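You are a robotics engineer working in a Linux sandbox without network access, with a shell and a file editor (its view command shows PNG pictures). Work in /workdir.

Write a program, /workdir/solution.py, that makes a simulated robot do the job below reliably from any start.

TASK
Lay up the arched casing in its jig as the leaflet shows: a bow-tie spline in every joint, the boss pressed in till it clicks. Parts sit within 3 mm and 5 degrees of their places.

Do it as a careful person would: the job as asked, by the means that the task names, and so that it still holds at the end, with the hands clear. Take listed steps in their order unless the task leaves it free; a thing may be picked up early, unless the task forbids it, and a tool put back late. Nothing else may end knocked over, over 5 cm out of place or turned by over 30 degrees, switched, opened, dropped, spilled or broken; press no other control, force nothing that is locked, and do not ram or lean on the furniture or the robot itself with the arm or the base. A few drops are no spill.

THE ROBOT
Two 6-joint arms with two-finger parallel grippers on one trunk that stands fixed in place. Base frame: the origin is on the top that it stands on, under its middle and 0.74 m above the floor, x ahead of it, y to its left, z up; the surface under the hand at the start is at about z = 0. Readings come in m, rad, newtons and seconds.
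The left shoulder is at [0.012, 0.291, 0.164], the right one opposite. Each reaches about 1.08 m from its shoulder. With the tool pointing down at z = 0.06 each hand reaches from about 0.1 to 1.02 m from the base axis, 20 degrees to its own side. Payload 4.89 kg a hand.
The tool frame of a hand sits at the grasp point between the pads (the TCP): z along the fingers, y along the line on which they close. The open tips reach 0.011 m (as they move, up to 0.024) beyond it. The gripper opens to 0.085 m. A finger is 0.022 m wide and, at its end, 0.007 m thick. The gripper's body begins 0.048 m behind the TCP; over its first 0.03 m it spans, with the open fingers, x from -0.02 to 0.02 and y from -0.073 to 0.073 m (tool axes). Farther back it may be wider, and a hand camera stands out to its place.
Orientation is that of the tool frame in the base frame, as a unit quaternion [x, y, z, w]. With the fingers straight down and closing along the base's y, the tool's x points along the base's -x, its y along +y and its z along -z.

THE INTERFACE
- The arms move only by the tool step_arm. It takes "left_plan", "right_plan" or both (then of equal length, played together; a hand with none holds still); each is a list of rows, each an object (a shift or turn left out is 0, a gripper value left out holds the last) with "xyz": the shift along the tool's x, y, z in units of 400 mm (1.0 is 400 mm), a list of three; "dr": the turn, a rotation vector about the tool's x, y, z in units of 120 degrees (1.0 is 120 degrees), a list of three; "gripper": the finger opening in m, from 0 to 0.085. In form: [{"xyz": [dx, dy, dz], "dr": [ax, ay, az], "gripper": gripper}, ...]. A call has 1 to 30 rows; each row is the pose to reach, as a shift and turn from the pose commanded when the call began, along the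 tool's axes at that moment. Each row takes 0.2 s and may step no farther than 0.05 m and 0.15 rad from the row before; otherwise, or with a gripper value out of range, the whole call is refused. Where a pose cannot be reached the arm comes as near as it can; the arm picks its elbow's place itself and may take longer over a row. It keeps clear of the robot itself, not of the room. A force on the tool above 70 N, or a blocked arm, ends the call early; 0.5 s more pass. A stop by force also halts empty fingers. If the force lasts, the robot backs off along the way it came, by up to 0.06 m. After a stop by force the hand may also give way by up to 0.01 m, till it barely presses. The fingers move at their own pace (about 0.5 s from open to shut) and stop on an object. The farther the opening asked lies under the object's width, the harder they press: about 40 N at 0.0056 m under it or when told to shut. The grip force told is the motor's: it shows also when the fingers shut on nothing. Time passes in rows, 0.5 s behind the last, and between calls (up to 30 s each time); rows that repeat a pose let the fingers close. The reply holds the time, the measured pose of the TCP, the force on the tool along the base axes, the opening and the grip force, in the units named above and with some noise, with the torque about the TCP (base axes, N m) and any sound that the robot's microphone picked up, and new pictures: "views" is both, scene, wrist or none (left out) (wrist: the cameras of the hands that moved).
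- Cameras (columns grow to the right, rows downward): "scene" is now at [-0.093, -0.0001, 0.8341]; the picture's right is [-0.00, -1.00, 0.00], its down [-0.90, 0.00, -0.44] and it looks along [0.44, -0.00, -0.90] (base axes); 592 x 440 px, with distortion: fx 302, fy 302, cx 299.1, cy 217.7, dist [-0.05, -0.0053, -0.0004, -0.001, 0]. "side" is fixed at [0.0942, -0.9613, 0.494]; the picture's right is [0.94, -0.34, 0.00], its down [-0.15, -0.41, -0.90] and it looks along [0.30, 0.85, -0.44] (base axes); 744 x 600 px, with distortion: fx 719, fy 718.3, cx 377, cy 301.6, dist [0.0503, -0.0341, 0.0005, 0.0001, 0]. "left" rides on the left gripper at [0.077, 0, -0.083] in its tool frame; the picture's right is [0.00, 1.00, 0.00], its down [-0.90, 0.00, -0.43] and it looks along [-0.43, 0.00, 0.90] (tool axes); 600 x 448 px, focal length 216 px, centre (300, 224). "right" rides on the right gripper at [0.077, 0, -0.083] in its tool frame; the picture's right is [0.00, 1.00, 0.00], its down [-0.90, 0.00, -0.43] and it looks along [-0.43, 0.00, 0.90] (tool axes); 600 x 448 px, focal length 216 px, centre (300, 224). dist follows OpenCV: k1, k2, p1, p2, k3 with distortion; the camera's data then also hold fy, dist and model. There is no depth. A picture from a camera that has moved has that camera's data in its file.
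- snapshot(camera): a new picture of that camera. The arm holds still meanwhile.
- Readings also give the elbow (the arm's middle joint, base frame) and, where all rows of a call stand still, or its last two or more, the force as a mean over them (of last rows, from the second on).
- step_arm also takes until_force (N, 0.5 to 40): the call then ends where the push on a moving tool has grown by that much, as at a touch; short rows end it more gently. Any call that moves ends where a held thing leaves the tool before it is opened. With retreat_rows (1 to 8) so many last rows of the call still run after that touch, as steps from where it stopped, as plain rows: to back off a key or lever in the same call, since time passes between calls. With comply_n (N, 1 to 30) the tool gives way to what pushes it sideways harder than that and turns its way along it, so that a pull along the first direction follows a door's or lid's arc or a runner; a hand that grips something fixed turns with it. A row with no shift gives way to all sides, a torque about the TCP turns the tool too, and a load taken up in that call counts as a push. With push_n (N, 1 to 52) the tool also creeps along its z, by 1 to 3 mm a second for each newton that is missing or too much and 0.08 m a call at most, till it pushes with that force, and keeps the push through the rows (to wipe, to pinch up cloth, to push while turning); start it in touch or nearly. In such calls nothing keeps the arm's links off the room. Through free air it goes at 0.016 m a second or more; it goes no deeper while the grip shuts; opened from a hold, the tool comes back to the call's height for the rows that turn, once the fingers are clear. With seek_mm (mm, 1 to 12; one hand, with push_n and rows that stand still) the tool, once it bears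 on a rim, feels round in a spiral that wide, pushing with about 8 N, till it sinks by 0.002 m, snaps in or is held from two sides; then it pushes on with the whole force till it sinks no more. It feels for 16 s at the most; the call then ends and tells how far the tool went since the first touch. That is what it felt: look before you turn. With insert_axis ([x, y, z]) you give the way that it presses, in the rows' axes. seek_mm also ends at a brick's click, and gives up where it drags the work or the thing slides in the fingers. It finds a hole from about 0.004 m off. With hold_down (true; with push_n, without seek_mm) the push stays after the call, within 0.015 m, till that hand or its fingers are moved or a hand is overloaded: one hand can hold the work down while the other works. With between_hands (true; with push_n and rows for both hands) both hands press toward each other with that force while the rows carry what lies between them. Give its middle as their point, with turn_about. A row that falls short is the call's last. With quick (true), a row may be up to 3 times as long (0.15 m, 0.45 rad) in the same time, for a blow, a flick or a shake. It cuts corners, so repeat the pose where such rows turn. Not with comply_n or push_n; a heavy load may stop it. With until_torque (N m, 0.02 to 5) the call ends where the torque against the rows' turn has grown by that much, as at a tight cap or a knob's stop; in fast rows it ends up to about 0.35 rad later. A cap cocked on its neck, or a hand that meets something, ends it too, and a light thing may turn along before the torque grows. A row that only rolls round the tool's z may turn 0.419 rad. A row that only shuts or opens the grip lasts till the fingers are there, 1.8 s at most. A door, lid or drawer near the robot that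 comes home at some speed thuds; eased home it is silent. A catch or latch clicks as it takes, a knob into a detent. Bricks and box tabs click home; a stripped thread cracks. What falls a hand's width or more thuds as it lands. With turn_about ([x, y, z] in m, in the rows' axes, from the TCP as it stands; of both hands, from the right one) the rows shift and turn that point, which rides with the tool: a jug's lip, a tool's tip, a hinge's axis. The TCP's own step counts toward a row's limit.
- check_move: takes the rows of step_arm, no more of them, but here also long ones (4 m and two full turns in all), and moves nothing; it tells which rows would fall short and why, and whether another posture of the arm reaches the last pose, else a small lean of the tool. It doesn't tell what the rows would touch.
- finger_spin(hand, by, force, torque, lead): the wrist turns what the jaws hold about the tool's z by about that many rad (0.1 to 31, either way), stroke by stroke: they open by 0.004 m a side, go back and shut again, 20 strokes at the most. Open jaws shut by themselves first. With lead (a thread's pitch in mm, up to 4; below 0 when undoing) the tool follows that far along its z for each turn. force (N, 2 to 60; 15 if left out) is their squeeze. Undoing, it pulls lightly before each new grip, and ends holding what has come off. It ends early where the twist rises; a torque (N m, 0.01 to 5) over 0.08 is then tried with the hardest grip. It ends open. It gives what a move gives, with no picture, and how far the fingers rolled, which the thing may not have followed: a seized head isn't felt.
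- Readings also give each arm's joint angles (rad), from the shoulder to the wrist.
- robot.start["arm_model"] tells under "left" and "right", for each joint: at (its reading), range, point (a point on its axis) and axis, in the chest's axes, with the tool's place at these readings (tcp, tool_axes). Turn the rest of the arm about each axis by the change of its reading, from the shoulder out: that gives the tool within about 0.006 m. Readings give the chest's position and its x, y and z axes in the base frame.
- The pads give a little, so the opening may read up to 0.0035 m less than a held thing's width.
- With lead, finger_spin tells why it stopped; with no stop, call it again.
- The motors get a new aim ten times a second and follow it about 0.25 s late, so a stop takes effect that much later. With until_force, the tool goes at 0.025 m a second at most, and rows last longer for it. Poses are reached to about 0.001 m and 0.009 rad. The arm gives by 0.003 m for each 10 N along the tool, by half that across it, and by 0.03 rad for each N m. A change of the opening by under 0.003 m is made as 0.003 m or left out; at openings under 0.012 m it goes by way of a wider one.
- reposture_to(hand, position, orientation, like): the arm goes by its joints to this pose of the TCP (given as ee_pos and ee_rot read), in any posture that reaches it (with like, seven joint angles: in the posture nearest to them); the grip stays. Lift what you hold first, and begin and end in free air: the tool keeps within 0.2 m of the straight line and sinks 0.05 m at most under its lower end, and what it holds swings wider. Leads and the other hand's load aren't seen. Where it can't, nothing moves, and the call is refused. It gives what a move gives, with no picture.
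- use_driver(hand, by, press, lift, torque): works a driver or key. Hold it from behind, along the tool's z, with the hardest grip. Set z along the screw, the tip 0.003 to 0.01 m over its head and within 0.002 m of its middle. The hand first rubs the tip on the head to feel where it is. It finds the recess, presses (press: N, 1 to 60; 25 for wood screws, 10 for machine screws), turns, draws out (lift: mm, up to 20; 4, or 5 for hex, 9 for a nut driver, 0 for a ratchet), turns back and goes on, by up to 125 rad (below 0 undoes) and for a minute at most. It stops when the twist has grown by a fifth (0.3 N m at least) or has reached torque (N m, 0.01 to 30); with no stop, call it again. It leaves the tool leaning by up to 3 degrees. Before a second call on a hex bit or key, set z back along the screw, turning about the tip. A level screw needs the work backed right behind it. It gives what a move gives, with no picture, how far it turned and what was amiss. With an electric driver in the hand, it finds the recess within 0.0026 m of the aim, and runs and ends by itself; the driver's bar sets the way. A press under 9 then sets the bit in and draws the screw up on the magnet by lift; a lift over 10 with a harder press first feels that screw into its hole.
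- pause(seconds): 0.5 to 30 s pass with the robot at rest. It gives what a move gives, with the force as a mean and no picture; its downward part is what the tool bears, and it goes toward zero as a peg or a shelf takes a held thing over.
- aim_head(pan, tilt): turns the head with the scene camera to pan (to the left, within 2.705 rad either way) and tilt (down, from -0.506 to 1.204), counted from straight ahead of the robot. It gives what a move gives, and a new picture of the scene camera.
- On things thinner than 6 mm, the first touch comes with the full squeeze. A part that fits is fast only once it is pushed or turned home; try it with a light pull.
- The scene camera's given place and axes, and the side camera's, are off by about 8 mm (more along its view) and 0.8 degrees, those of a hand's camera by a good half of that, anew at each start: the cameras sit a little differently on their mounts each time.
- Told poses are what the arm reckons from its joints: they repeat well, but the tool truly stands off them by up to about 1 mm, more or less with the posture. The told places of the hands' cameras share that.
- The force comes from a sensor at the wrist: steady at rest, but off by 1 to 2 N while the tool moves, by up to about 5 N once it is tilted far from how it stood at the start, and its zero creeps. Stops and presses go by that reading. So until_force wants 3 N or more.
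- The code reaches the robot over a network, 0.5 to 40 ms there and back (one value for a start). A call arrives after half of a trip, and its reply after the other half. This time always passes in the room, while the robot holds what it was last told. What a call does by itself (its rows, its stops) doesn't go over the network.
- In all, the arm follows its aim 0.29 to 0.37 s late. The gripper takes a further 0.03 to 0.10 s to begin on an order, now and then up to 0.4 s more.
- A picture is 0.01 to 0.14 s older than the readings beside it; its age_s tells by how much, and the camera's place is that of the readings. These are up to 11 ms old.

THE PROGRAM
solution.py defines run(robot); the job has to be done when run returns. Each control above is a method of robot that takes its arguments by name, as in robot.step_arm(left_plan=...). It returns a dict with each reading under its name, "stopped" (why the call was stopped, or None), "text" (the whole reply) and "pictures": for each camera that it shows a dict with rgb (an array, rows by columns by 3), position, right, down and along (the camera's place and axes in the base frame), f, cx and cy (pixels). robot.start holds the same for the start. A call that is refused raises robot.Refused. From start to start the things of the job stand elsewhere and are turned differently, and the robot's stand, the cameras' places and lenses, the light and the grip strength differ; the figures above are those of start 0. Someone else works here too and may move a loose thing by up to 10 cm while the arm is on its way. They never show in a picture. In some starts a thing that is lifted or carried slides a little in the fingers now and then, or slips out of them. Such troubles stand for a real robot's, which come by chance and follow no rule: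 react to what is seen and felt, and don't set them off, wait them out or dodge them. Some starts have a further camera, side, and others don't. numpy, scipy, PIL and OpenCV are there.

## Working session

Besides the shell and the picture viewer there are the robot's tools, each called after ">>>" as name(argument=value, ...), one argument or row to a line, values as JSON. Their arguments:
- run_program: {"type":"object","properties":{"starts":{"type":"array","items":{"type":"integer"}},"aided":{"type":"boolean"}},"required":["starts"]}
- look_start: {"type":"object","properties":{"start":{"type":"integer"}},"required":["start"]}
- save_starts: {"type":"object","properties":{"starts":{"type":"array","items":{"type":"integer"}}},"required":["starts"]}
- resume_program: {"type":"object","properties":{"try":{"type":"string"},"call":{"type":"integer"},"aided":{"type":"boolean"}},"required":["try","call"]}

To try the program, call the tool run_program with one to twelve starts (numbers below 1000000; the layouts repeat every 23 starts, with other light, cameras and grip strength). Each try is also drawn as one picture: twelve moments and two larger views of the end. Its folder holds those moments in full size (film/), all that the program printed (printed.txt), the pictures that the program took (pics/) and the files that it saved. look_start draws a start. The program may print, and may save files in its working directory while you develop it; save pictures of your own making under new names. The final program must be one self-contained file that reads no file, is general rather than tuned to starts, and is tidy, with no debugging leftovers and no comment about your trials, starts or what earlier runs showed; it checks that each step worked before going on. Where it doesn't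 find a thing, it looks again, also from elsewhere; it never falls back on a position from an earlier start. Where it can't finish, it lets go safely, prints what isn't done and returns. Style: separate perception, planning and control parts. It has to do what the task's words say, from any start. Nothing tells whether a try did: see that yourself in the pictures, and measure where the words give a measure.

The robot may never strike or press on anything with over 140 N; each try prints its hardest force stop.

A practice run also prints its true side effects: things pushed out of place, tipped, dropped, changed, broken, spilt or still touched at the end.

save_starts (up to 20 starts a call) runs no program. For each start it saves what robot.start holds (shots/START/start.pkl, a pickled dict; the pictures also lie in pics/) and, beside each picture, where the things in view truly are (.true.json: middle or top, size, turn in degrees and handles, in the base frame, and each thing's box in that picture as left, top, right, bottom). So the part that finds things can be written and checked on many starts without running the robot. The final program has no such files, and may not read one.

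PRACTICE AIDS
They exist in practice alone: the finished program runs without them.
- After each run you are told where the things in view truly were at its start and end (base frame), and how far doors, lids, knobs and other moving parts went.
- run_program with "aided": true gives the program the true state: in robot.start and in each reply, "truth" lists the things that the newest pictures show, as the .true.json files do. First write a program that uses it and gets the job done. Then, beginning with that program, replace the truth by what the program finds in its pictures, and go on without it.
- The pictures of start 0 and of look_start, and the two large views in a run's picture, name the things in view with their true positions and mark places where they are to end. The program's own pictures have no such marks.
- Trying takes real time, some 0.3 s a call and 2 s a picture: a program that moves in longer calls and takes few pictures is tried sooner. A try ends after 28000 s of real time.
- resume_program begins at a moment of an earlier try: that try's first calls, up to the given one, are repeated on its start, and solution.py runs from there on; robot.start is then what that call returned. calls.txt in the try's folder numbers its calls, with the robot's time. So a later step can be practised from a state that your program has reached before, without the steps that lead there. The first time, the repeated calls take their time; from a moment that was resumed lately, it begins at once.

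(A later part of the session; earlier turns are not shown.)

>>> run_program(
  starts=[115,116,117,118,119,120,121,122,123,124,125],
  aided=false,
)

```text
start 115: the program ran to its end; ended at 646 s after 384 calls; force stops 0; side effects: none; picture: runs/031_start115/film.png
truly, at the start (base frame, m): tapered keystone middle [0.394, -0.335, 0.015], turned -139.0 degrees; reeded impost block middle [0.351, -0.441, 0.011], turned 156.0 degrees; reeded impost block middle [0.162, -0.324, 0.011], turned 111.0 degrees; curved casing segment middle [0.345, 0.271, 0.011], turned 92.0 degrees; curved casing segment middle [0.471, 0.465, 0.011], turned -11.0 degrees; curved casing segment middle [0.471, 0.294, 0.011], turned 173.0 degrees; curved casing segment middle [0.192, 0.336, 0.011], turned -93.0 degrees; bow-tie spline middle [0.143, -0.251, 0.012], turned 169.0 degrees; bow-tie spline middle [0.272, -0.307, 0.012], turned -74.0 degrees; bow-tie spline middle [0.476, -0.314, 0.012], turned -161.0 degrees; bow-tie spline middle [0.212, -0.44, 0.012], turned -169.0 degrees; bow-tie spline middle [0.45, -0.45, 0.012], turned 144.0 degrees; bow-tie spline middle [0.522, -0.493, 0.012], turned 175.0 degrees; round walnut boss middle [0.404, -0.53, 0.01], turned 137.0 degrees; leaflet middle [0.632, -0.045, 0.133], turned -89.0 degrees
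truly, at the end (base frame, m): tapered keystone middle [0.422, -0.03, 0.033], turned -90.0 degrees; reeded impost block middle [0.232, -0.184, 0.029], turned -90.0 degrees; reeded impost block middle [0.231, 0.124, 0.029], turned -90.0 degrees; curved casing segment middle [0.307, -0.171, 0.029], turned -160.0 degrees; curved casing segment middle [0.307, 0.111, 0.029], turned -20.0 degrees; curved casing segment middle [0.387, -0.104, 0.029], turned -120.0 degrees; curved casing segment middle [0.387, 0.044, 0.029], turned -61.0 degrees; bow-tie spline middle [0.255, 0.124, 0.042], turned 90.0 degrees; bow-tie spline middle [0.356, 0.087, 0.042], turned -130.0 degrees; bow-tie spline middle [0.255, -0.184, 0.042], turned 90.0 degrees; bow-tie spline middle [0.408, -0.006, 0.042], turned -170.0 degrees; bow-tie spline middle [0.356, -0.148, 0.042], turned -50.0 degrees; bow-tie spline middle [0.408, -0.055, 0.042], turned 170.0 degrees; round walnut boss middle [0.445, -0.03, 0.05], turned 38.0 degrees
The casing is laid up, and the boss is home.

start 116: the program ran to its end; ended at 601 s after 367 calls; force stops 0; side effects: none; picture: runs/031_start116/film.png
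truly, at the start (base frame, m): tapered keystone middle [0.004, -0.264, 0.015], turned -56.0 degrees; reeded impost block middle [0.376, -0.469, 0.011], turned 126.0 degrees; reeded impost block middle [0.507, -0.454, 0.011], turned -120.0 degrees; curved casing segment middle [0.12, 0.055, 0.011], turned -83.0 degrees; curved casing segment middle [0.194, 0.305, 0.011], turned 106.0 degrees; curved casing segment middle [0.245, 0.167, 0.011], turned 5.0 degrees; curved casing segment middle [0.39, 0.262, 0.011], turned -58.0 degrees; bow-tie spline middle [0.209, -0.456, 0.012], turned -164.0 degrees; bow-tie spline middle [0.264, -0.426, 0.012], turned -174.0 degrees; bow-tie spline middle [0.268, -0.595, 0.012], turned 85.0 degrees; bow-tie spline middle [0.12, -0.109, 0.012], turned -160.0 degrees; bow-tie spline middle [0.485, -0.552, 0.012], turned 26.0 degrees; bow-tie spline middle [0.529, -0.379, 0.012], turned -29.0 degrees; round walnut boss middle [0.191, -0.551, 0.01], turned -152.0 degrees; leaflet middle [0.628, -0.114, 0.133], turned -92.0 degrees; glued panel middle [0.4, -0.98, 0.07], turned 0.0 degrees
truly, at the end (base frame, m): tapered keystone middle [0.422, -0.13, 0.033], turned -90.0 degrees; reeded impost block middle [0.232, -0.284, 0.029], turned -90.0 degrees; reeded impost block middle [0.231, 0.025, 0.029], turned -90.0 degrees; curved casing segment middle [0.387, -0.056, 0.029], turned -61.0 degrees; curved casing segment middle [0.307, 0.011, 0.029], turned -20.0 degrees; curved casing segment middle [0.307, -0.271, 0.029], turned -160.0 degrees; curved casing segment middle [0.387, -0.204, 0.029], turned -119.0 degrees; bow-tie spline middle [0.408, -0.105, 0.042], turned -171.0 degrees; bow-tie spline middle [0.355, -0.012,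 0.042], turned -130.0 degrees; bow-tie spline middle [0.356, -0.248, 0.042], turned -50.0 degrees; bow-tie spline middle [0.256, -0.284, 0.042], turned 90.0 degrees; bow-tie spline middle [0.408, -0.154, 0.042], turned -10.0 degrees; bow-tie spline middle [0.256, 0.025, 0.042], turned -90.0 degrees; round walnut boss middle [0.445, -0.13, 0.05], turned 104.0 degrees
The casing is laid up, and the boss is home.

start 117: the program ran to its end; ended at 616 s after 365 calls; force stops 0; side effects: none; picture: runs/031_start117/film.png
truly, at the start (base frame, m): tapered keystone middle [0.37, -0.366, 0.015], turned 174.0 degrees; reeded impost block middle [0.235, -0.229, 0.011], turned -164.0 degrees; reeded impost block middle [0.502, -0.221, 0.011], turned 51.0 degrees; curved casing segment middle [0.095, 0.203, 0.011], turned 56.0 degrees; curved casing segment middle [0.192, 0.45, 0.011], turned -86.0 degrees; curved casing segment middle [0.385, 0.375, 0.011], turned -3.0 degrees; curved casing segment middle [0.416, 0.568, 0.011], turned 72.0 degrees; bow-tie spline middle [0.223, -0.47, 0.012], turned -54.0 degrees; bow-tie spline middle [0.391, -0.196, 0.012], turned 79.0 degrees; bow-tie spline middle [0.151, -0.284, 0.012], turned -23.0 degrees; bow-tie spline middle [0.394, -0.287, 0.012], turned -38.0 degrees; bow-tie spline middle [0.114, -0.104, 0.012], turned -1.0 degrees; bow-tie spline middle [0.587, -0.28, 0.012], turned 99.0 degrees; round walnut boss middle [0.163, -0.02, 0.01], turned 32.0 degrees; leaflet middle [0.61, 0.09, 0.133], turned -89.0 degrees
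truly, at the end (base frame, m): tapered keystone middle [0.422, 0.069, 0.033], turned -90.0 degrees; reeded impost block middle [0.232, 0.224, 0.029], turned -90.0 degrees; reeded impost block middle [0.232, -0.084, 0.029], turned -90.0 degrees; curved casing segment middle [0.308, -0.071, 0.029], turned -160.0 degrees; curved casing segment middle [0.387, 0.144, 0.029], turned -61.0 degrees; curved casing segment middle [0.387, -0.004, 0.029], turned -119.0 degrees; curved casing segment middle [0.307, 0.211, 0.029], turned -20.0 degrees; bow-tie spline middle [0.408, 0.094, 0.042], turned 10.0 degrees; bow-tie spline middle [0.257, -0.084, 0.042], turned -90.0 degrees; bow-tie spline middle [0.255, 0.224, 0.042], turned -90.0 degrees; bow-tie spline middle [0.408, 0.045, 0.042], turned 171.0 degrees; bow-tie spline middle [0.356, -0.048, 0.042], turned -50.0 degrees; bow-tie spline middle [0.355, 0.188, 0.042], turned 50.0 degrees; round walnut boss middle [0.445, 0.069, 0.05], turned -73.0 degrees
The casing is laid up, and the boss is home.

start 118: the program ran to its end; ended at 600 s after 368 calls; force stops 0; side effects: none; picture: runs/031_start118/film.png
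truly, at the start (base frame, m): tapered keystone middle [0.223, -0.397, 0.015], turned -180.0 degrees; reeded impost block middle [0.41, -0.287, 0.011], turned -70.0 degrees; reeded impost block middle [0.55, -0.247, 0.011], turned 107.0 degrees; curved casing segment middle [0.256, 0.36, 0.011], turned -5.0 degrees; curved casing segment middle [0.207, 0.486, 0.011], turned 71.0 degrees; curved casing segment middle [0.392, 0.355, 0.011], turned -90.0 degrees; curved casing segment middle [0.539, 0.481, 0.011], turned 133.0 degrees; bow-tie spline middle [0.15, 0.052, 0.012], turned -173.0 degrees; bow-tie spline middle [0.072, -0.125, 0.012], turned 138.0 degrees; bow-tie spline middle [0.144, -0.202, 0.012], turned 61.0 degrees; bow-tie spline middle [0.22, -0.327, 0.012], turned 93.0 degrees; bow-tie spline middle [0.445, -0.41, 0.012], turned -29.0 degrees; bow-tie spline middle [0.349, -0.188, 0.012], turned 27.0 degrees; round walnut boss middle [0.31, -0.271, 0.01], turned -114.0 degrees; leaflet middle [0.632, 0.121, 0.133], turned -89.0 degrees
truly, at the end (base frame, m): tapered keystone middle [0.422, 0.069, 0.033], turned -90.0 degrees; reeded impost block middle [0.232, 0.224, 0.029], turned -90.0 degrees; reeded impost block middle [0.232, -0.084, 0.029], turned -90.0 degrees; curved casing segment middle [0.309, 0.211, 0.029], turned -20.0 degrees; curved casing segment middle [0.388, 0.143, 0.029], turned -61.0 degrees; curved casing segment middle [0.307, -0.071, 0.029], turned -160.0 degrees; curved casing segment middle [0.387, -0.005, 0.029], turned -120.0 degrees; bow-tie spline middle [0.255, -0.084, 0.042], turned 90.0 degrees; bow-tie spline middle [0.257, 0.224, 0.042], turned 91.0 degrees; bow-tie spline middle [0.408, 0.044, 0.042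], turned -9.0 degrees; bow-tie spline middle [0.357, 0.187, 0.042], turned 49.0 degrees; bow-tie spline middle [0.409, 0.094, 0.042], turned 9.0 degrees; bow-tie spline middle [0.356, -0.048, 0.042], turned -50.0 degrees; round walnut boss middle [0.445, 0.069, 0.05], turned 157.0 degrees
The casing is laid up, and the boss is home.

start 119: the program ran to its end; ended at 639 s after 374 calls; force stops 0; side effects: none; picture: runs/031_start119/film.png
truly, at the start (base frame, m): tapered keystone middle [0.391, -0.399, 0.015], turned 71.0 degrees; reeded impost block middle [0.523, -0.464, 0.011], turned -107.0 degrees; reeded impost block middle [0.487, -0.573, 0.011], turned 97.0 degrees; curved casing segment middle [0.361, 0.146, 0.011], turned 0.0 degrees; curved casing segment middle [0.202, 0.214, 0.011], turned -38.0 degrees; curved casing segment middle [0.585, 0.146, 0.011], turned -6.0 degrees; curved casing segment middle [0.441, 0.321, 0.011], turned 33.0 degrees; bow-tie spline middle [0.284, -0.406, 0.012], turned 40.0 degrees; bow-tie spline middle [0.264, -0.543, 0.012], turned -49.0 degrees; bow-tie spline middle [0.424, -0.521, 0.012], turned -34.0 degrees; bow-tie spline middle [0.135, -0.528, 0.012], turned -26.0 degrees; bow-tie spline middle [0.065, -0.257, 0.012], turned -147.0 degrees; bow-tie spline middle [0.286, -0.608, 0.012], turned 22.0 degrees; round walnut boss middle [0.155, -0.271, 0.01], turned 108.0 degrees; leaflet middle [0.608, -0.171, 0.133], turned -92.0 degrees; glued panel middle [0.4, -0.98, 0.07], turned 0.0 degrees
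truly, at the end (base frame, m): tapered keystone middle [0.422, -0.129, 0.033], turned -90.0 degrees; reeded impost block middle [0.232, 0.024, 0.029], turned -90.0 degrees; reeded impost block middle [0.232, -0.284, 0.029], turned -90.0 degrees; curved casing segment middle [0.308, -0.271, 0.029], turned -160.0 degrees; curved casing segment middle [0.387, -0.204, 0.029], turned -119.0 degrees; curved casing segment middle [0.387, -0.056, 0.029], turned -61.0 degrees; curved casing segment middle [0.308, 0.011, 0.029], turned -20.0 degrees; bow-tie spline middle [0.408, -0.154, 0.042], turned -9.0 degrees; bow-tie spline middle [0.256, 0.024, 0.042], turned -90.0 degrees; bow-tie spline middle [0.256, -0.284, 0.042], turned 90.0 degrees; bow-tie spline middle [0.408, -0.105, 0.042], turned -170.0 degrees; bow-tie spline middle [0.356, -0.012, 0.042], turned -130.0 degrees; bow-tie spline middle [0.356, -0.247, 0.042], turned -49.0 degrees; round walnut boss middle [0.445, -0.129, 0.05], turned 18.0 degrees
The casing is laid up, and the boss is home.

start 120: the program ran to its end; ended at 613 s after 372 calls; force stops 0; side effects: none; picture: runs/031_start120/film.png
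truly, at the start (base frame, m): tapered keystone middle [0.474, -0.372, 0.015], turned 31.0 degrees; reeded impost block middle [0.12, -0.287, 0.011], turned -153.0 degrees; reeded impost block middle [0.211, -0.477, 0.011], turned -1.0 degrees; curved casing segment middle [0.333, 0.236, 0.011], turned -56.0 degrees; curved casing segment middle [0.19, 0.384, 0.011], turned -87.0 degrees; curved casing segment middle [0.561, 0.283, 0.011], turned 22.0 degrees; curved casing segment middle [0.393, 0.46, 0.011], turned -172.0 degrees; bow-tie spline middle [0.316, -0.27, 0.012], turned -50.0 degrees; bow-tie spline middle [0.216, -0.563, 0.012], turned 159.0 degrees; bow-tie spline middle [0.254, -0.282, 0.012], turned -17.0 degrees; bow-tie spline middle [0.357, -0.373, 0.012], turned 170.0 degrees; bow-tie spline middle [0.101, -0.13, 0.012], turned -144.0 degrees; bow-tie spline middle [0.486, -0.276, 0.012], turned 79.0 degrees; round walnut boss middle [0.442, -0.579, 0.01], turned -66.0 degrees; leaflet middle [0.62, -0.027, 0.133], turned -89.0 degrees
truly, at the end (base frame, m): tapered keystone middle [0.422, -0.03, 0.033], turned -90.0 degrees; reeded impost block middle [0.232, -0.184, 0.029], turned -90.0 degrees; reeded impost block middle [0.232, 0.124, 0.029], turned -90.0 degrees; curved casing segment middle [0.308, -0.171, 0.029], turned -160.0 degrees; curved casing segment middle [0.387, 0.044, 0.029], turned -61.0 degrees; curved casing segment middle [0.308, 0.111, 0.029], turned -20.0 degrees; curved casing segment middle [0.387, -0.104, 0.029], turned -119.0 degrees; bow-tie spline middle [0.408, -0.006, 0.042], turned 9.0 degrees; bow-tie spline middle [0.357, 0.087, 0.042], turned 49.0 degrees; bow-tie spline middle [0.257, 0.124, 0.042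], turned -90.0 degrees; bow-tie spline middle [0.408, -0.054, 0.042], turned 172.0 degrees; bow-tie spline middle [0.356, -0.147, 0.042], turned 130.0 degrees; bow-tie spline middle [0.256, -0.184, 0.042], turned -91.0 degrees; round walnut boss middle [0.445, -0.03, 0.05], turned -167.0 degrees
The casing is laid up, and the boss is home.

start 121: the program ran to its end; ended at 679 s after 397 calls; force stops 0; side effects: none; picture: runs/031_start121/film.png
truly, at the start (base frame, m): tapered keystone middle [0.411, -0.235, 0.015], turned -65.0 degrees; reeded impost block middle [0.409, -0.339, 0.011], turned -80.0 degrees; reeded impost block middle [0.604, -0.296, 0.011], turned 97.0 degrees; curved casing segment middle [0.102, 0.247, 0.011], turned -5.0 degrees; curved casing segment middle [0.211, 0.376, 0.011], turned 63.0 degrees; curved casing segment middle [0.473, 0.348, 0.011], turned 1.0 degrees; curved casing segment middle [0.349, 0.447, 0.011], turned 164.0 degrees; bow-tie spline middle [0.105, 0.009, 0.012], turned 162.0 degrees; bow-tie spline middle [0.184, -0.318, 0.012], turned -95.0 degrees; bow-tie spline middle [0.157, -0.152, 0.012], turned 144.0 degrees; bow-tie spline middle [0.374, -0.474, 0.012], turned -168.0 degrees; bow-tie spline middle [0.27, -0.159, 0.012], turned -1.0 degrees; bow-tie spline middle [0.325, -0.429, 0.012], turned 12.0 degrees; round walnut boss middle [0.537, -0.29, 0.01], turned 153.0 degrees; leaflet middle [0.621, 0.015, 0.133], turned -93.0 degrees
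truly, at the end (base frame, m): tapered keystone middle [0.422, 0.069, 0.033], turned -90.0 degrees; reeded impost block middle [0.232, -0.083, 0.029], turned -90.0 degrees; reeded impost block middle [0.232, 0.224, 0.029], turned -90.0 degrees; curved casing segment middle [0.387, -0.004, 0.029], turned -119.0 degrees; curved casing segment middle [0.387, 0.143, 0.029], turned -61.0 degrees; curved casing segment middle [0.308, -0.07, 0.029], turned -160.0 degrees; curved casing segment middle [0.308, 0.211, 0.029], turned -20.0 degrees; bow-tie spline middle [0.408, 0.094, 0.042], turned 9.0 degrees; bow-tie spline middle [0.356, 0.187, 0.042], turned -131.0 degrees; bow-tie spline middle [0.408, 0.045, 0.042], turned -9.0 degrees; bow-tie spline middle [0.356, -0.047, 0.042], turned 130.0 degrees; bow-tie spline middle [0.256, 0.224, 0.042], turned 90.0 degrees; bow-tie spline middle [0.256, -0.083, 0.042], turned -90.0 degrees; round walnut boss middle [0.445, 0.07, 0.05], turned 47.0 degrees
The casing is laid up, and the boss is home.

start 122: the program ran to its end; ended at 675 s after 388 calls; force stops 0; side effects: none; picture: runs/031_start122/film.png
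truly, at the start (base frame, m): tapered keystone middle [0.548, -0.241, 0.015], turned -94.0 degrees; reeded impost block middle [0.209, -0.204, 0.011], turned 96.0 degrees; reeded impost block middle [0.254, -0.367, 0.011], turned 88.0 degrees; curved casing segment middle [0.094, 0.238, 0.011], turned 4.0 degrees; curved casing segment middle [0.269, 0.375, 0.011], turned -2.0 degrees; curved casing segment middle [0.531, 0.381, 0.011], turned 168.0 degrees; curved casing segment middle [0.453, 0.509, 0.011], turned -31.0 degrees; bow-tie spline middle [0.106, 0.065, 0.012], turned 133.0 degrees; bow-tie spline middle [0.392, -0.485, 0.012], turned 163.0 degrees; bow-tie spline middle [0.034, -0.282, 0.012], turned 117.0 degrees; bow-tie spline middle [0.088, -0.081, 0.012], turned -35.0 degrees; bow-tie spline middle [0.275, -0.262, 0.012], turned 53.0 degrees; bow-tie spline middle [0.457, -0.293, 0.012], turned -86.0 degrees; round walnut boss middle [0.283, -0.46, 0.01], turned -165.0 degrees; leaflet middle [0.612, 0.094, 0.133], turned -88.0 degrees
truly, at the end (base frame, m): tapered keystone middle [0.422, 0.07, 0.033], turned -90.0 degrees; reeded impost block middle [0.231, -0.084, 0.029], turned -90.0 degrees; reeded impost block middle [0.232, 0.224, 0.029], turned -90.0 degrees; curved casing segment middle [0.387, 0.144, 0.029], turned -60.0 degrees; curved casing segment middle [0.308, 0.211, 0.029], turned -20.0 degrees; curved casing segment middle [0.387, -0.004, 0.029], turned -120.0 degrees; curved casing segment middle [0.307, -0.071, 0.029], turned -160.0 degrees; bow-tie spline middle [0.356, 0.187, 0.042], turned 50.0 degrees; bow-tie spline middle [0.256, 0.224, 0.042], turned 90.0 degrees; bow-tie spline middle [0.408, 0.094, 0.042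], turned 9.0 degrees; bow-tie spline middle [0.256, -0.085, 0.042], turned 90.0 degrees; bow-tie spline middle [0.355, -0.047, 0.042], turned -49.0 degrees; bow-tie spline middle [0.409, 0.046, 0.042], turned 171.0 degrees; round walnut boss middle [0.445, 0.07, 0.05], turned 97.0 degrees
The casing is laid up, and the boss is home.

start 123: the program ran to its end; ended at 644 s after 378 calls; force stops 0; side effects: none; picture: runs/031_start123/film.png
truly, at the start (base frame, m): tapered keystone middle [0.365, -0.347, 0.015], turned -1.0 degrees; reeded impost block middle [0.272, -0.331, 0.011], turned -179.0 degrees; reeded impost block middle [0.473, -0.356, 0.011], turned -97.0 degrees; curved casing segment middle [0.1, 0.293, 0.011], turned 164.0 degrees; curved casing segment middle [0.422, 0.336, 0.011], turned -100.0 degrees; curved casing segment middle [0.533, 0.313, 0.011], turned 97.0 degrees; curved casing segment middle [0.415, 0.49, 0.011], turned -1.0 degrees; bow-tie spline middle [0.201, -0.417, 0.012], turned -129.0 degrees; bow-tie spline middle [0.457, -0.203, 0.012], turned 98.0 degrees; bow-tie spline middle [0.525, -0.285, 0.012], turned 115.0 degrees; bow-tie spline middle [0.129, -0.072, 0.012], turned -92.0 degrees; bow-tie spline middle [0.35, -0.491, 0.012], turned 137.0 degrees; bow-tie spline middle [0.117, -0.213, 0.012], turned 53.0 degrees; round walnut boss middle [0.414, -0.428, 0.01], turned 106.0 degrees; leaflet middle [0.604, 0.005, 0.133], turned -88.0 degrees
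truly, at the end (base frame, m): tapered keystone middle [0.422, 0.02, 0.033], turned -90.0 degrees; reeded impost block middle [0.231, 0.174, 0.029], turned -90.0 degrees; reeded impost block middle [0.232, -0.134, 0.029], turned -90.0 degrees; curved casing segment middle [0.387, 0.094, 0.029], turned -60.0 degrees; curved casing segment middle [0.309, -0.12, 0.029], turned -160.0 degrees; curved casing segment middle [0.307, 0.161, 0.029], turned -20.0 degrees; curved casing segment middle [0.387, -0.053, 0.029], turned -119.0 degrees; bow-tie spline middle [0.408, 0.044, 0.042], turned -171.0 degrees; bow-tie spline middle [0.356, 0.138, 0.042], turned 50.0 degrees; bow-tie spline middle [0.357, -0.097, 0.042], turned -50.0 degrees; bow-tie spline middle [0.257, -0.134, 0.042], turned 90.0 degrees; bow-tie spline middle [0.409, -0.004, 0.042], turned -9.0 degrees; bow-tie spline middle [0.255, 0.174, 0.042], turned 90.0 degrees; round walnut boss middle [0.445, 0.02, 0.05], turned -3.0 degrees
The casing is laid up, and the boss is home.

start 124: the program ran to its end; ended at 569 s after 342 calls; force stops 0; side effects: none; picture: runs/031_start124/film.png
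truly, at the start (base frame, m): tapered keystone middle [0.479, -0.235, 0.015], turned 75.0 degrees; reeded impost block middle [0.003, -0.26, 0.011], turned 164.0 degrees; reeded impost block middle [0.465, -0.372, 0.011], turned 69.0 degrees; curved casing segment middle [0.192, 0.373, 0.011], turned 70.0 degrees; curved casing segment middle [0.259, 0.5, 0.011], turned 173.0 degrees; curved casing segment middle [0.374, 0.333, 0.011], turned -1.0 degrees; curved casing segment middle [0.423, 0.526, 0.011], turned -99.0 degrees; bow-tie spline middle [0.151, 0.033, 0.012], turned 160.0 degrees; bow-tie spline middle [0.182, -0.208, 0.012], turned 148.0 degrees; bow-tie spline middle [0.09, -0.062, 0.012], turned -169.0 degrees; bow-tie spline middle [0.245, -0.292, 0.012], turned -118.0 degrees; bow-tie spline middle [0.103, -0.266, 0.012], turned 128.0 degrees; bow-tie spline middle [0.273, -0.22, 0.012], turned 51.0 degrees; round walnut boss middle [0.344, -0.261, 0.01], turned 95.0 degrees; leaflet middle [0.607, 0.058, 0.133], turned -89.0 degrees
truly, at the end (base frame, m): tapered keystone middle [0.422, 0.07, 0.033], turned -90.0 degrees; reeded impost block middle [0.232, 0.224, 0.029], turned -90.0 degrees; reeded impost block middle [0.232, -0.084, 0.029], turned -90.0 degrees; curved casing segment middle [0.387, 0.144, 0.029], turned -61.0 degrees; curved casing segment middle [0.308, 0.211, 0.029], turned -20.0 degrees; curved casing segment middle [0.309, -0.071, 0.029], turned -160.0 degrees; curved casing segment middle [0.387, -0.003, 0.029], turned -119.0 degrees; bow-tie spline middle [0.256, -0.084, 0.042], turned -90.0 degrees; bow-tie spline middle [0.408, 0.046, 0.042], turned -9.0 degrees; bow-tie spline middle [0.408, 0.094, 0.042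], turned -170.0 degrees; bow-tie spline middle [0.256, 0.224, 0.042], turned -90.0 degrees; bow-tie spline middle [0.356, 0.187, 0.042], turned 50.0 degrees; bow-tie spline middle [0.357, -0.047, 0.042], turned -50.0 degrees; round walnut boss middle [0.445, 0.07, 0.05], turned 5.0 degrees
The casing is laid up, and the boss is home.

start 125: the program ran to its end; ended at 637 s after 375 calls; force stops 0; side effects: none; picture: runs/031_start125/film.png
truly, at the start (base frame, m): tapered keystone middle [0.017, -0.151, 0.015], turned -64.0 degrees; reeded impost block middle [0.463, -0.252, 0.011], turned -24.0 degrees; reeded impost block middle [0.141, -0.289, 0.011], turned -112.0 degrees; curved casing segment middle [0.259, 0.4, 0.011], turned 15.0 degrees; curved casing segment middle [0.367, 0.571, 0.011], turned 0.0 degrees; curved casing segment middle [0.585, 0.325, 0.011], turned 171.0 degrees; curved casing segment middle [0.51, 0.43, 0.011], turned -13.0 degrees; bow-tie spline middle [0.367, -0.324, 0.012], turned -82.0 degrees; bow-tie spline middle [0.376, -0.191, 0.012], turned -61.0 degrees; bow-tie spline middle [0.229, -0.216, 0.012], turned -55.0 degrees; bow-tie spline middle [0.124, -0.117, 0.012], turned -6.0 degrees; bow-tie spline middle [0.245, -0.363, 0.012], turned -159.0 degrees; bow-tie spline middle [0.196, -0.431, 0.012], turned -156.0 degrees; round walnut boss middle [0.271, -0.425, 0.01], turned 39.0 degrees; leaflet middle [0.609, 0.037, 0.133], turned -90.0 degrees
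truly, at the end (base frame, m): tapered keystone middle [0.422, 0.07, 0.033], turned -90.0 degrees; reeded impost block middle [0.232, -0.084, 0.029], turned -90.0 degrees; reeded impost block middle [0.232, 0.224, 0.029], turned -90.0 degrees; curved casing segment middle [0.308, 0.211, 0.029], turned -20.0 degrees; curved casing segment middle [0.387, -0.003, 0.029], turned -119.0 degrees; curved casing segment middle [0.387, 0.144, 0.029], turned -61.0 degrees; curved casing segment middle [0.308, -0.071, 0.029], turned -160.0 degrees; bow-tie spline middle [0.256, 0.224, 0.042], turned -90.0 degrees; bow-tie spline middle [0.256, -0.083, 0.042], turned 90.0 degrees; bow-tie spline middle [0.356, -0.047, 0.042], turned 131.0 degrees; bow-tie spline middle [0.408, 0.046, 0.042], turned 171.0 degrees; bow-tie spline middle [0.357, 0.188, 0.042], turned -130.0 degrees; bow-tie spline middle [0.408, 0.095, 0.042], turned -171.0 degrees; round walnut boss middle [0.445, 0.071, 0.05], turned -72.0 degrees
The casing is laid up, and the boss is home.
```

View /workdir/runs/030_start113/film.png

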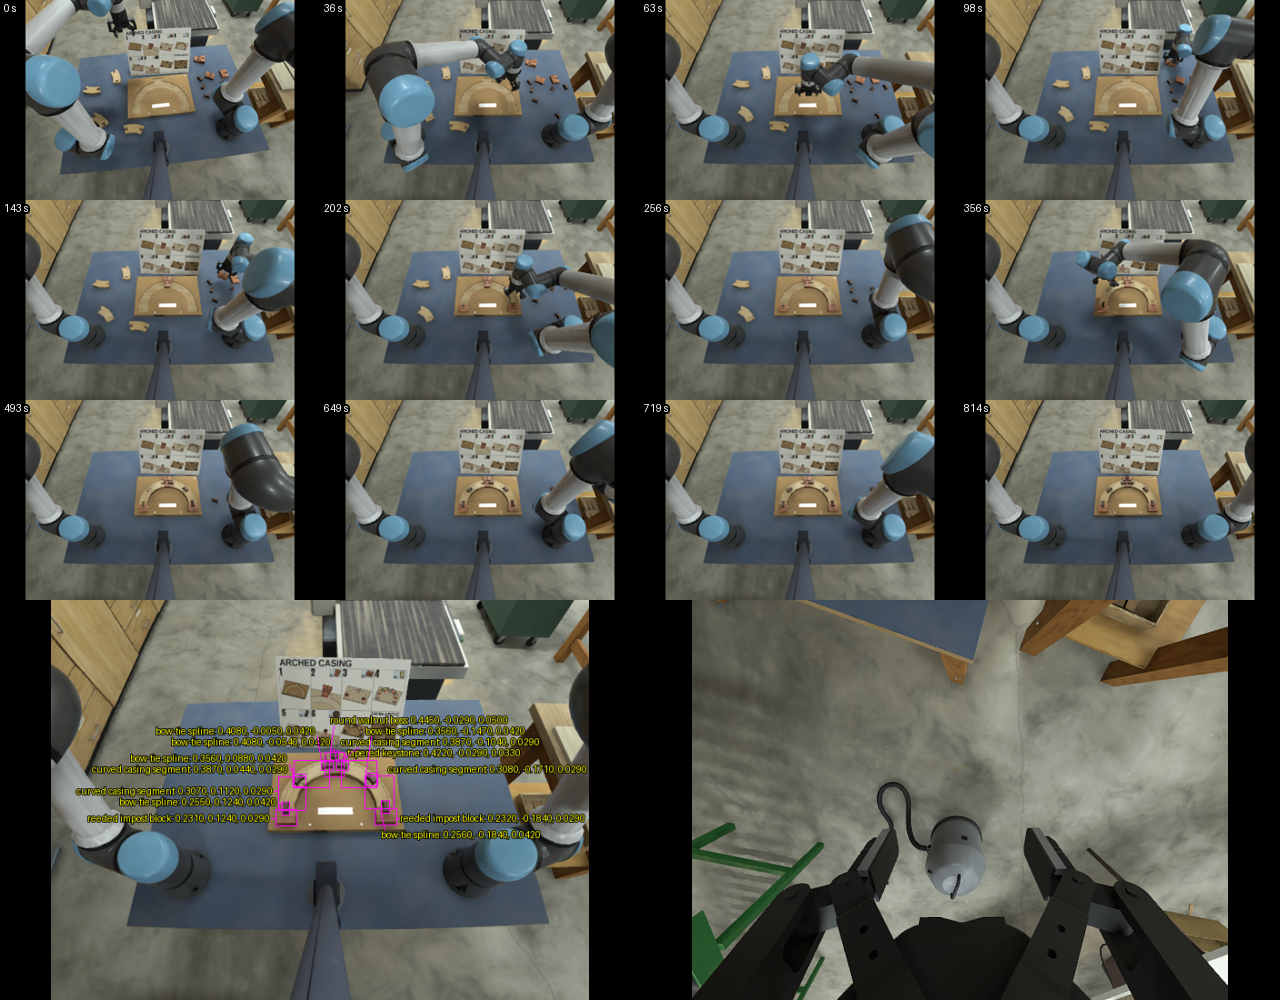

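```bash
cd /workdir/runs/030_start113; ls; ls pics | head -8; ls pics | wc -l; head -5 calls.txt; cat pics/$(ls pics | grep json | sed -n 12p) | head -c 700; cd /workdir; md5sum solution.py
```

```text
calls.txt
film
film.png
pics
printed.txt
solution.py
000_left.json
000_left.png
000_right.json
000_right.png
000_scene.json
000_scene.png
000_side.json
000_side.png
144
1 4.7 s step_arm
2 6.9 s step_arm
3 11.7 s step_arm
4 16.0 s step_arm
5 17.1 s aim_head
{"position": [0.3446, 0.0, 0.31], "right": [-0.866, -0.5, -0.0002], "down": [-0.452, 0.7826, 0.4281], "along": [-0.2139, 0.3709, -0.9037], "f": 215.8, "cx": 300.0, "cy": 224.0, "age_s": 0.027}ec404cd404812cb10830316250c710b9  solution.py
```

```bash
cd /workdir && md5sum solution.py && python3 -c "import ast;ast.parse(open('solution.py').read());print('parses')" && wc -l solution.py && grep -nE "open\(|truth|pickle|imwrite|np\.load|np\.save" solution.py | head; for d in runs/030_* runs/031_*; do echo "$d: $(tr '\n' ' ' < $d/printed.txt | cut -c1-200)"; done
```

```text
ec404cd404812cb10830316250c710b9  solution.py
parses
2205 solution.py
runs/030_start103: The casing is laid up, and the boss is home. 
runs/030_start104: The casing is laid up, and the boss is home. 
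runs/030_start105: The casing is laid up, and the boss is home. 
runs/030_start106: The casing is laid up, and the boss is home. 
runs/030_start107: The casing is laid up, and the boss is home. 
runs/030_start108: The casing is laid up, and the boss is home. 
runs/030_start109: The casing is laid up, and the boss is home. 
runs/030_start110: The casing is laid up, and the boss is home. 
runs/030_start111: The casing is laid up, and the boss is home. 
runs/030_start112: The casing is laid up, and the boss is home. 
runs/030_start113: The casing is laid up, and the boss is home. 
runs/030_start114: The casing is laid up, and the boss is home. 
runs/031_start115: The casing is laid up, and the boss is home. 
runs/031_start116: The casing is laid up, and the boss is home. 
runs/031_start117: The casing is laid up, and the boss is home. 
runs/031_start118: The casing is laid up, and the boss is home. 
runs/031_start119: The casing is laid up, and the boss is home. 
runs/031_start120: The casing is laid up, and the boss is home. 
runs/031_start121: The casing is laid up, and the boss is home. 
runs/031_start122: The casing is laid up, and the boss is home. 
runs/031_start123: The casing is laid up, and the boss is home. 
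runs/031_start124: The casing is laid up, and the boss is home. 
runs/031_start125: The casing is laid up, and the boss is home. 
```

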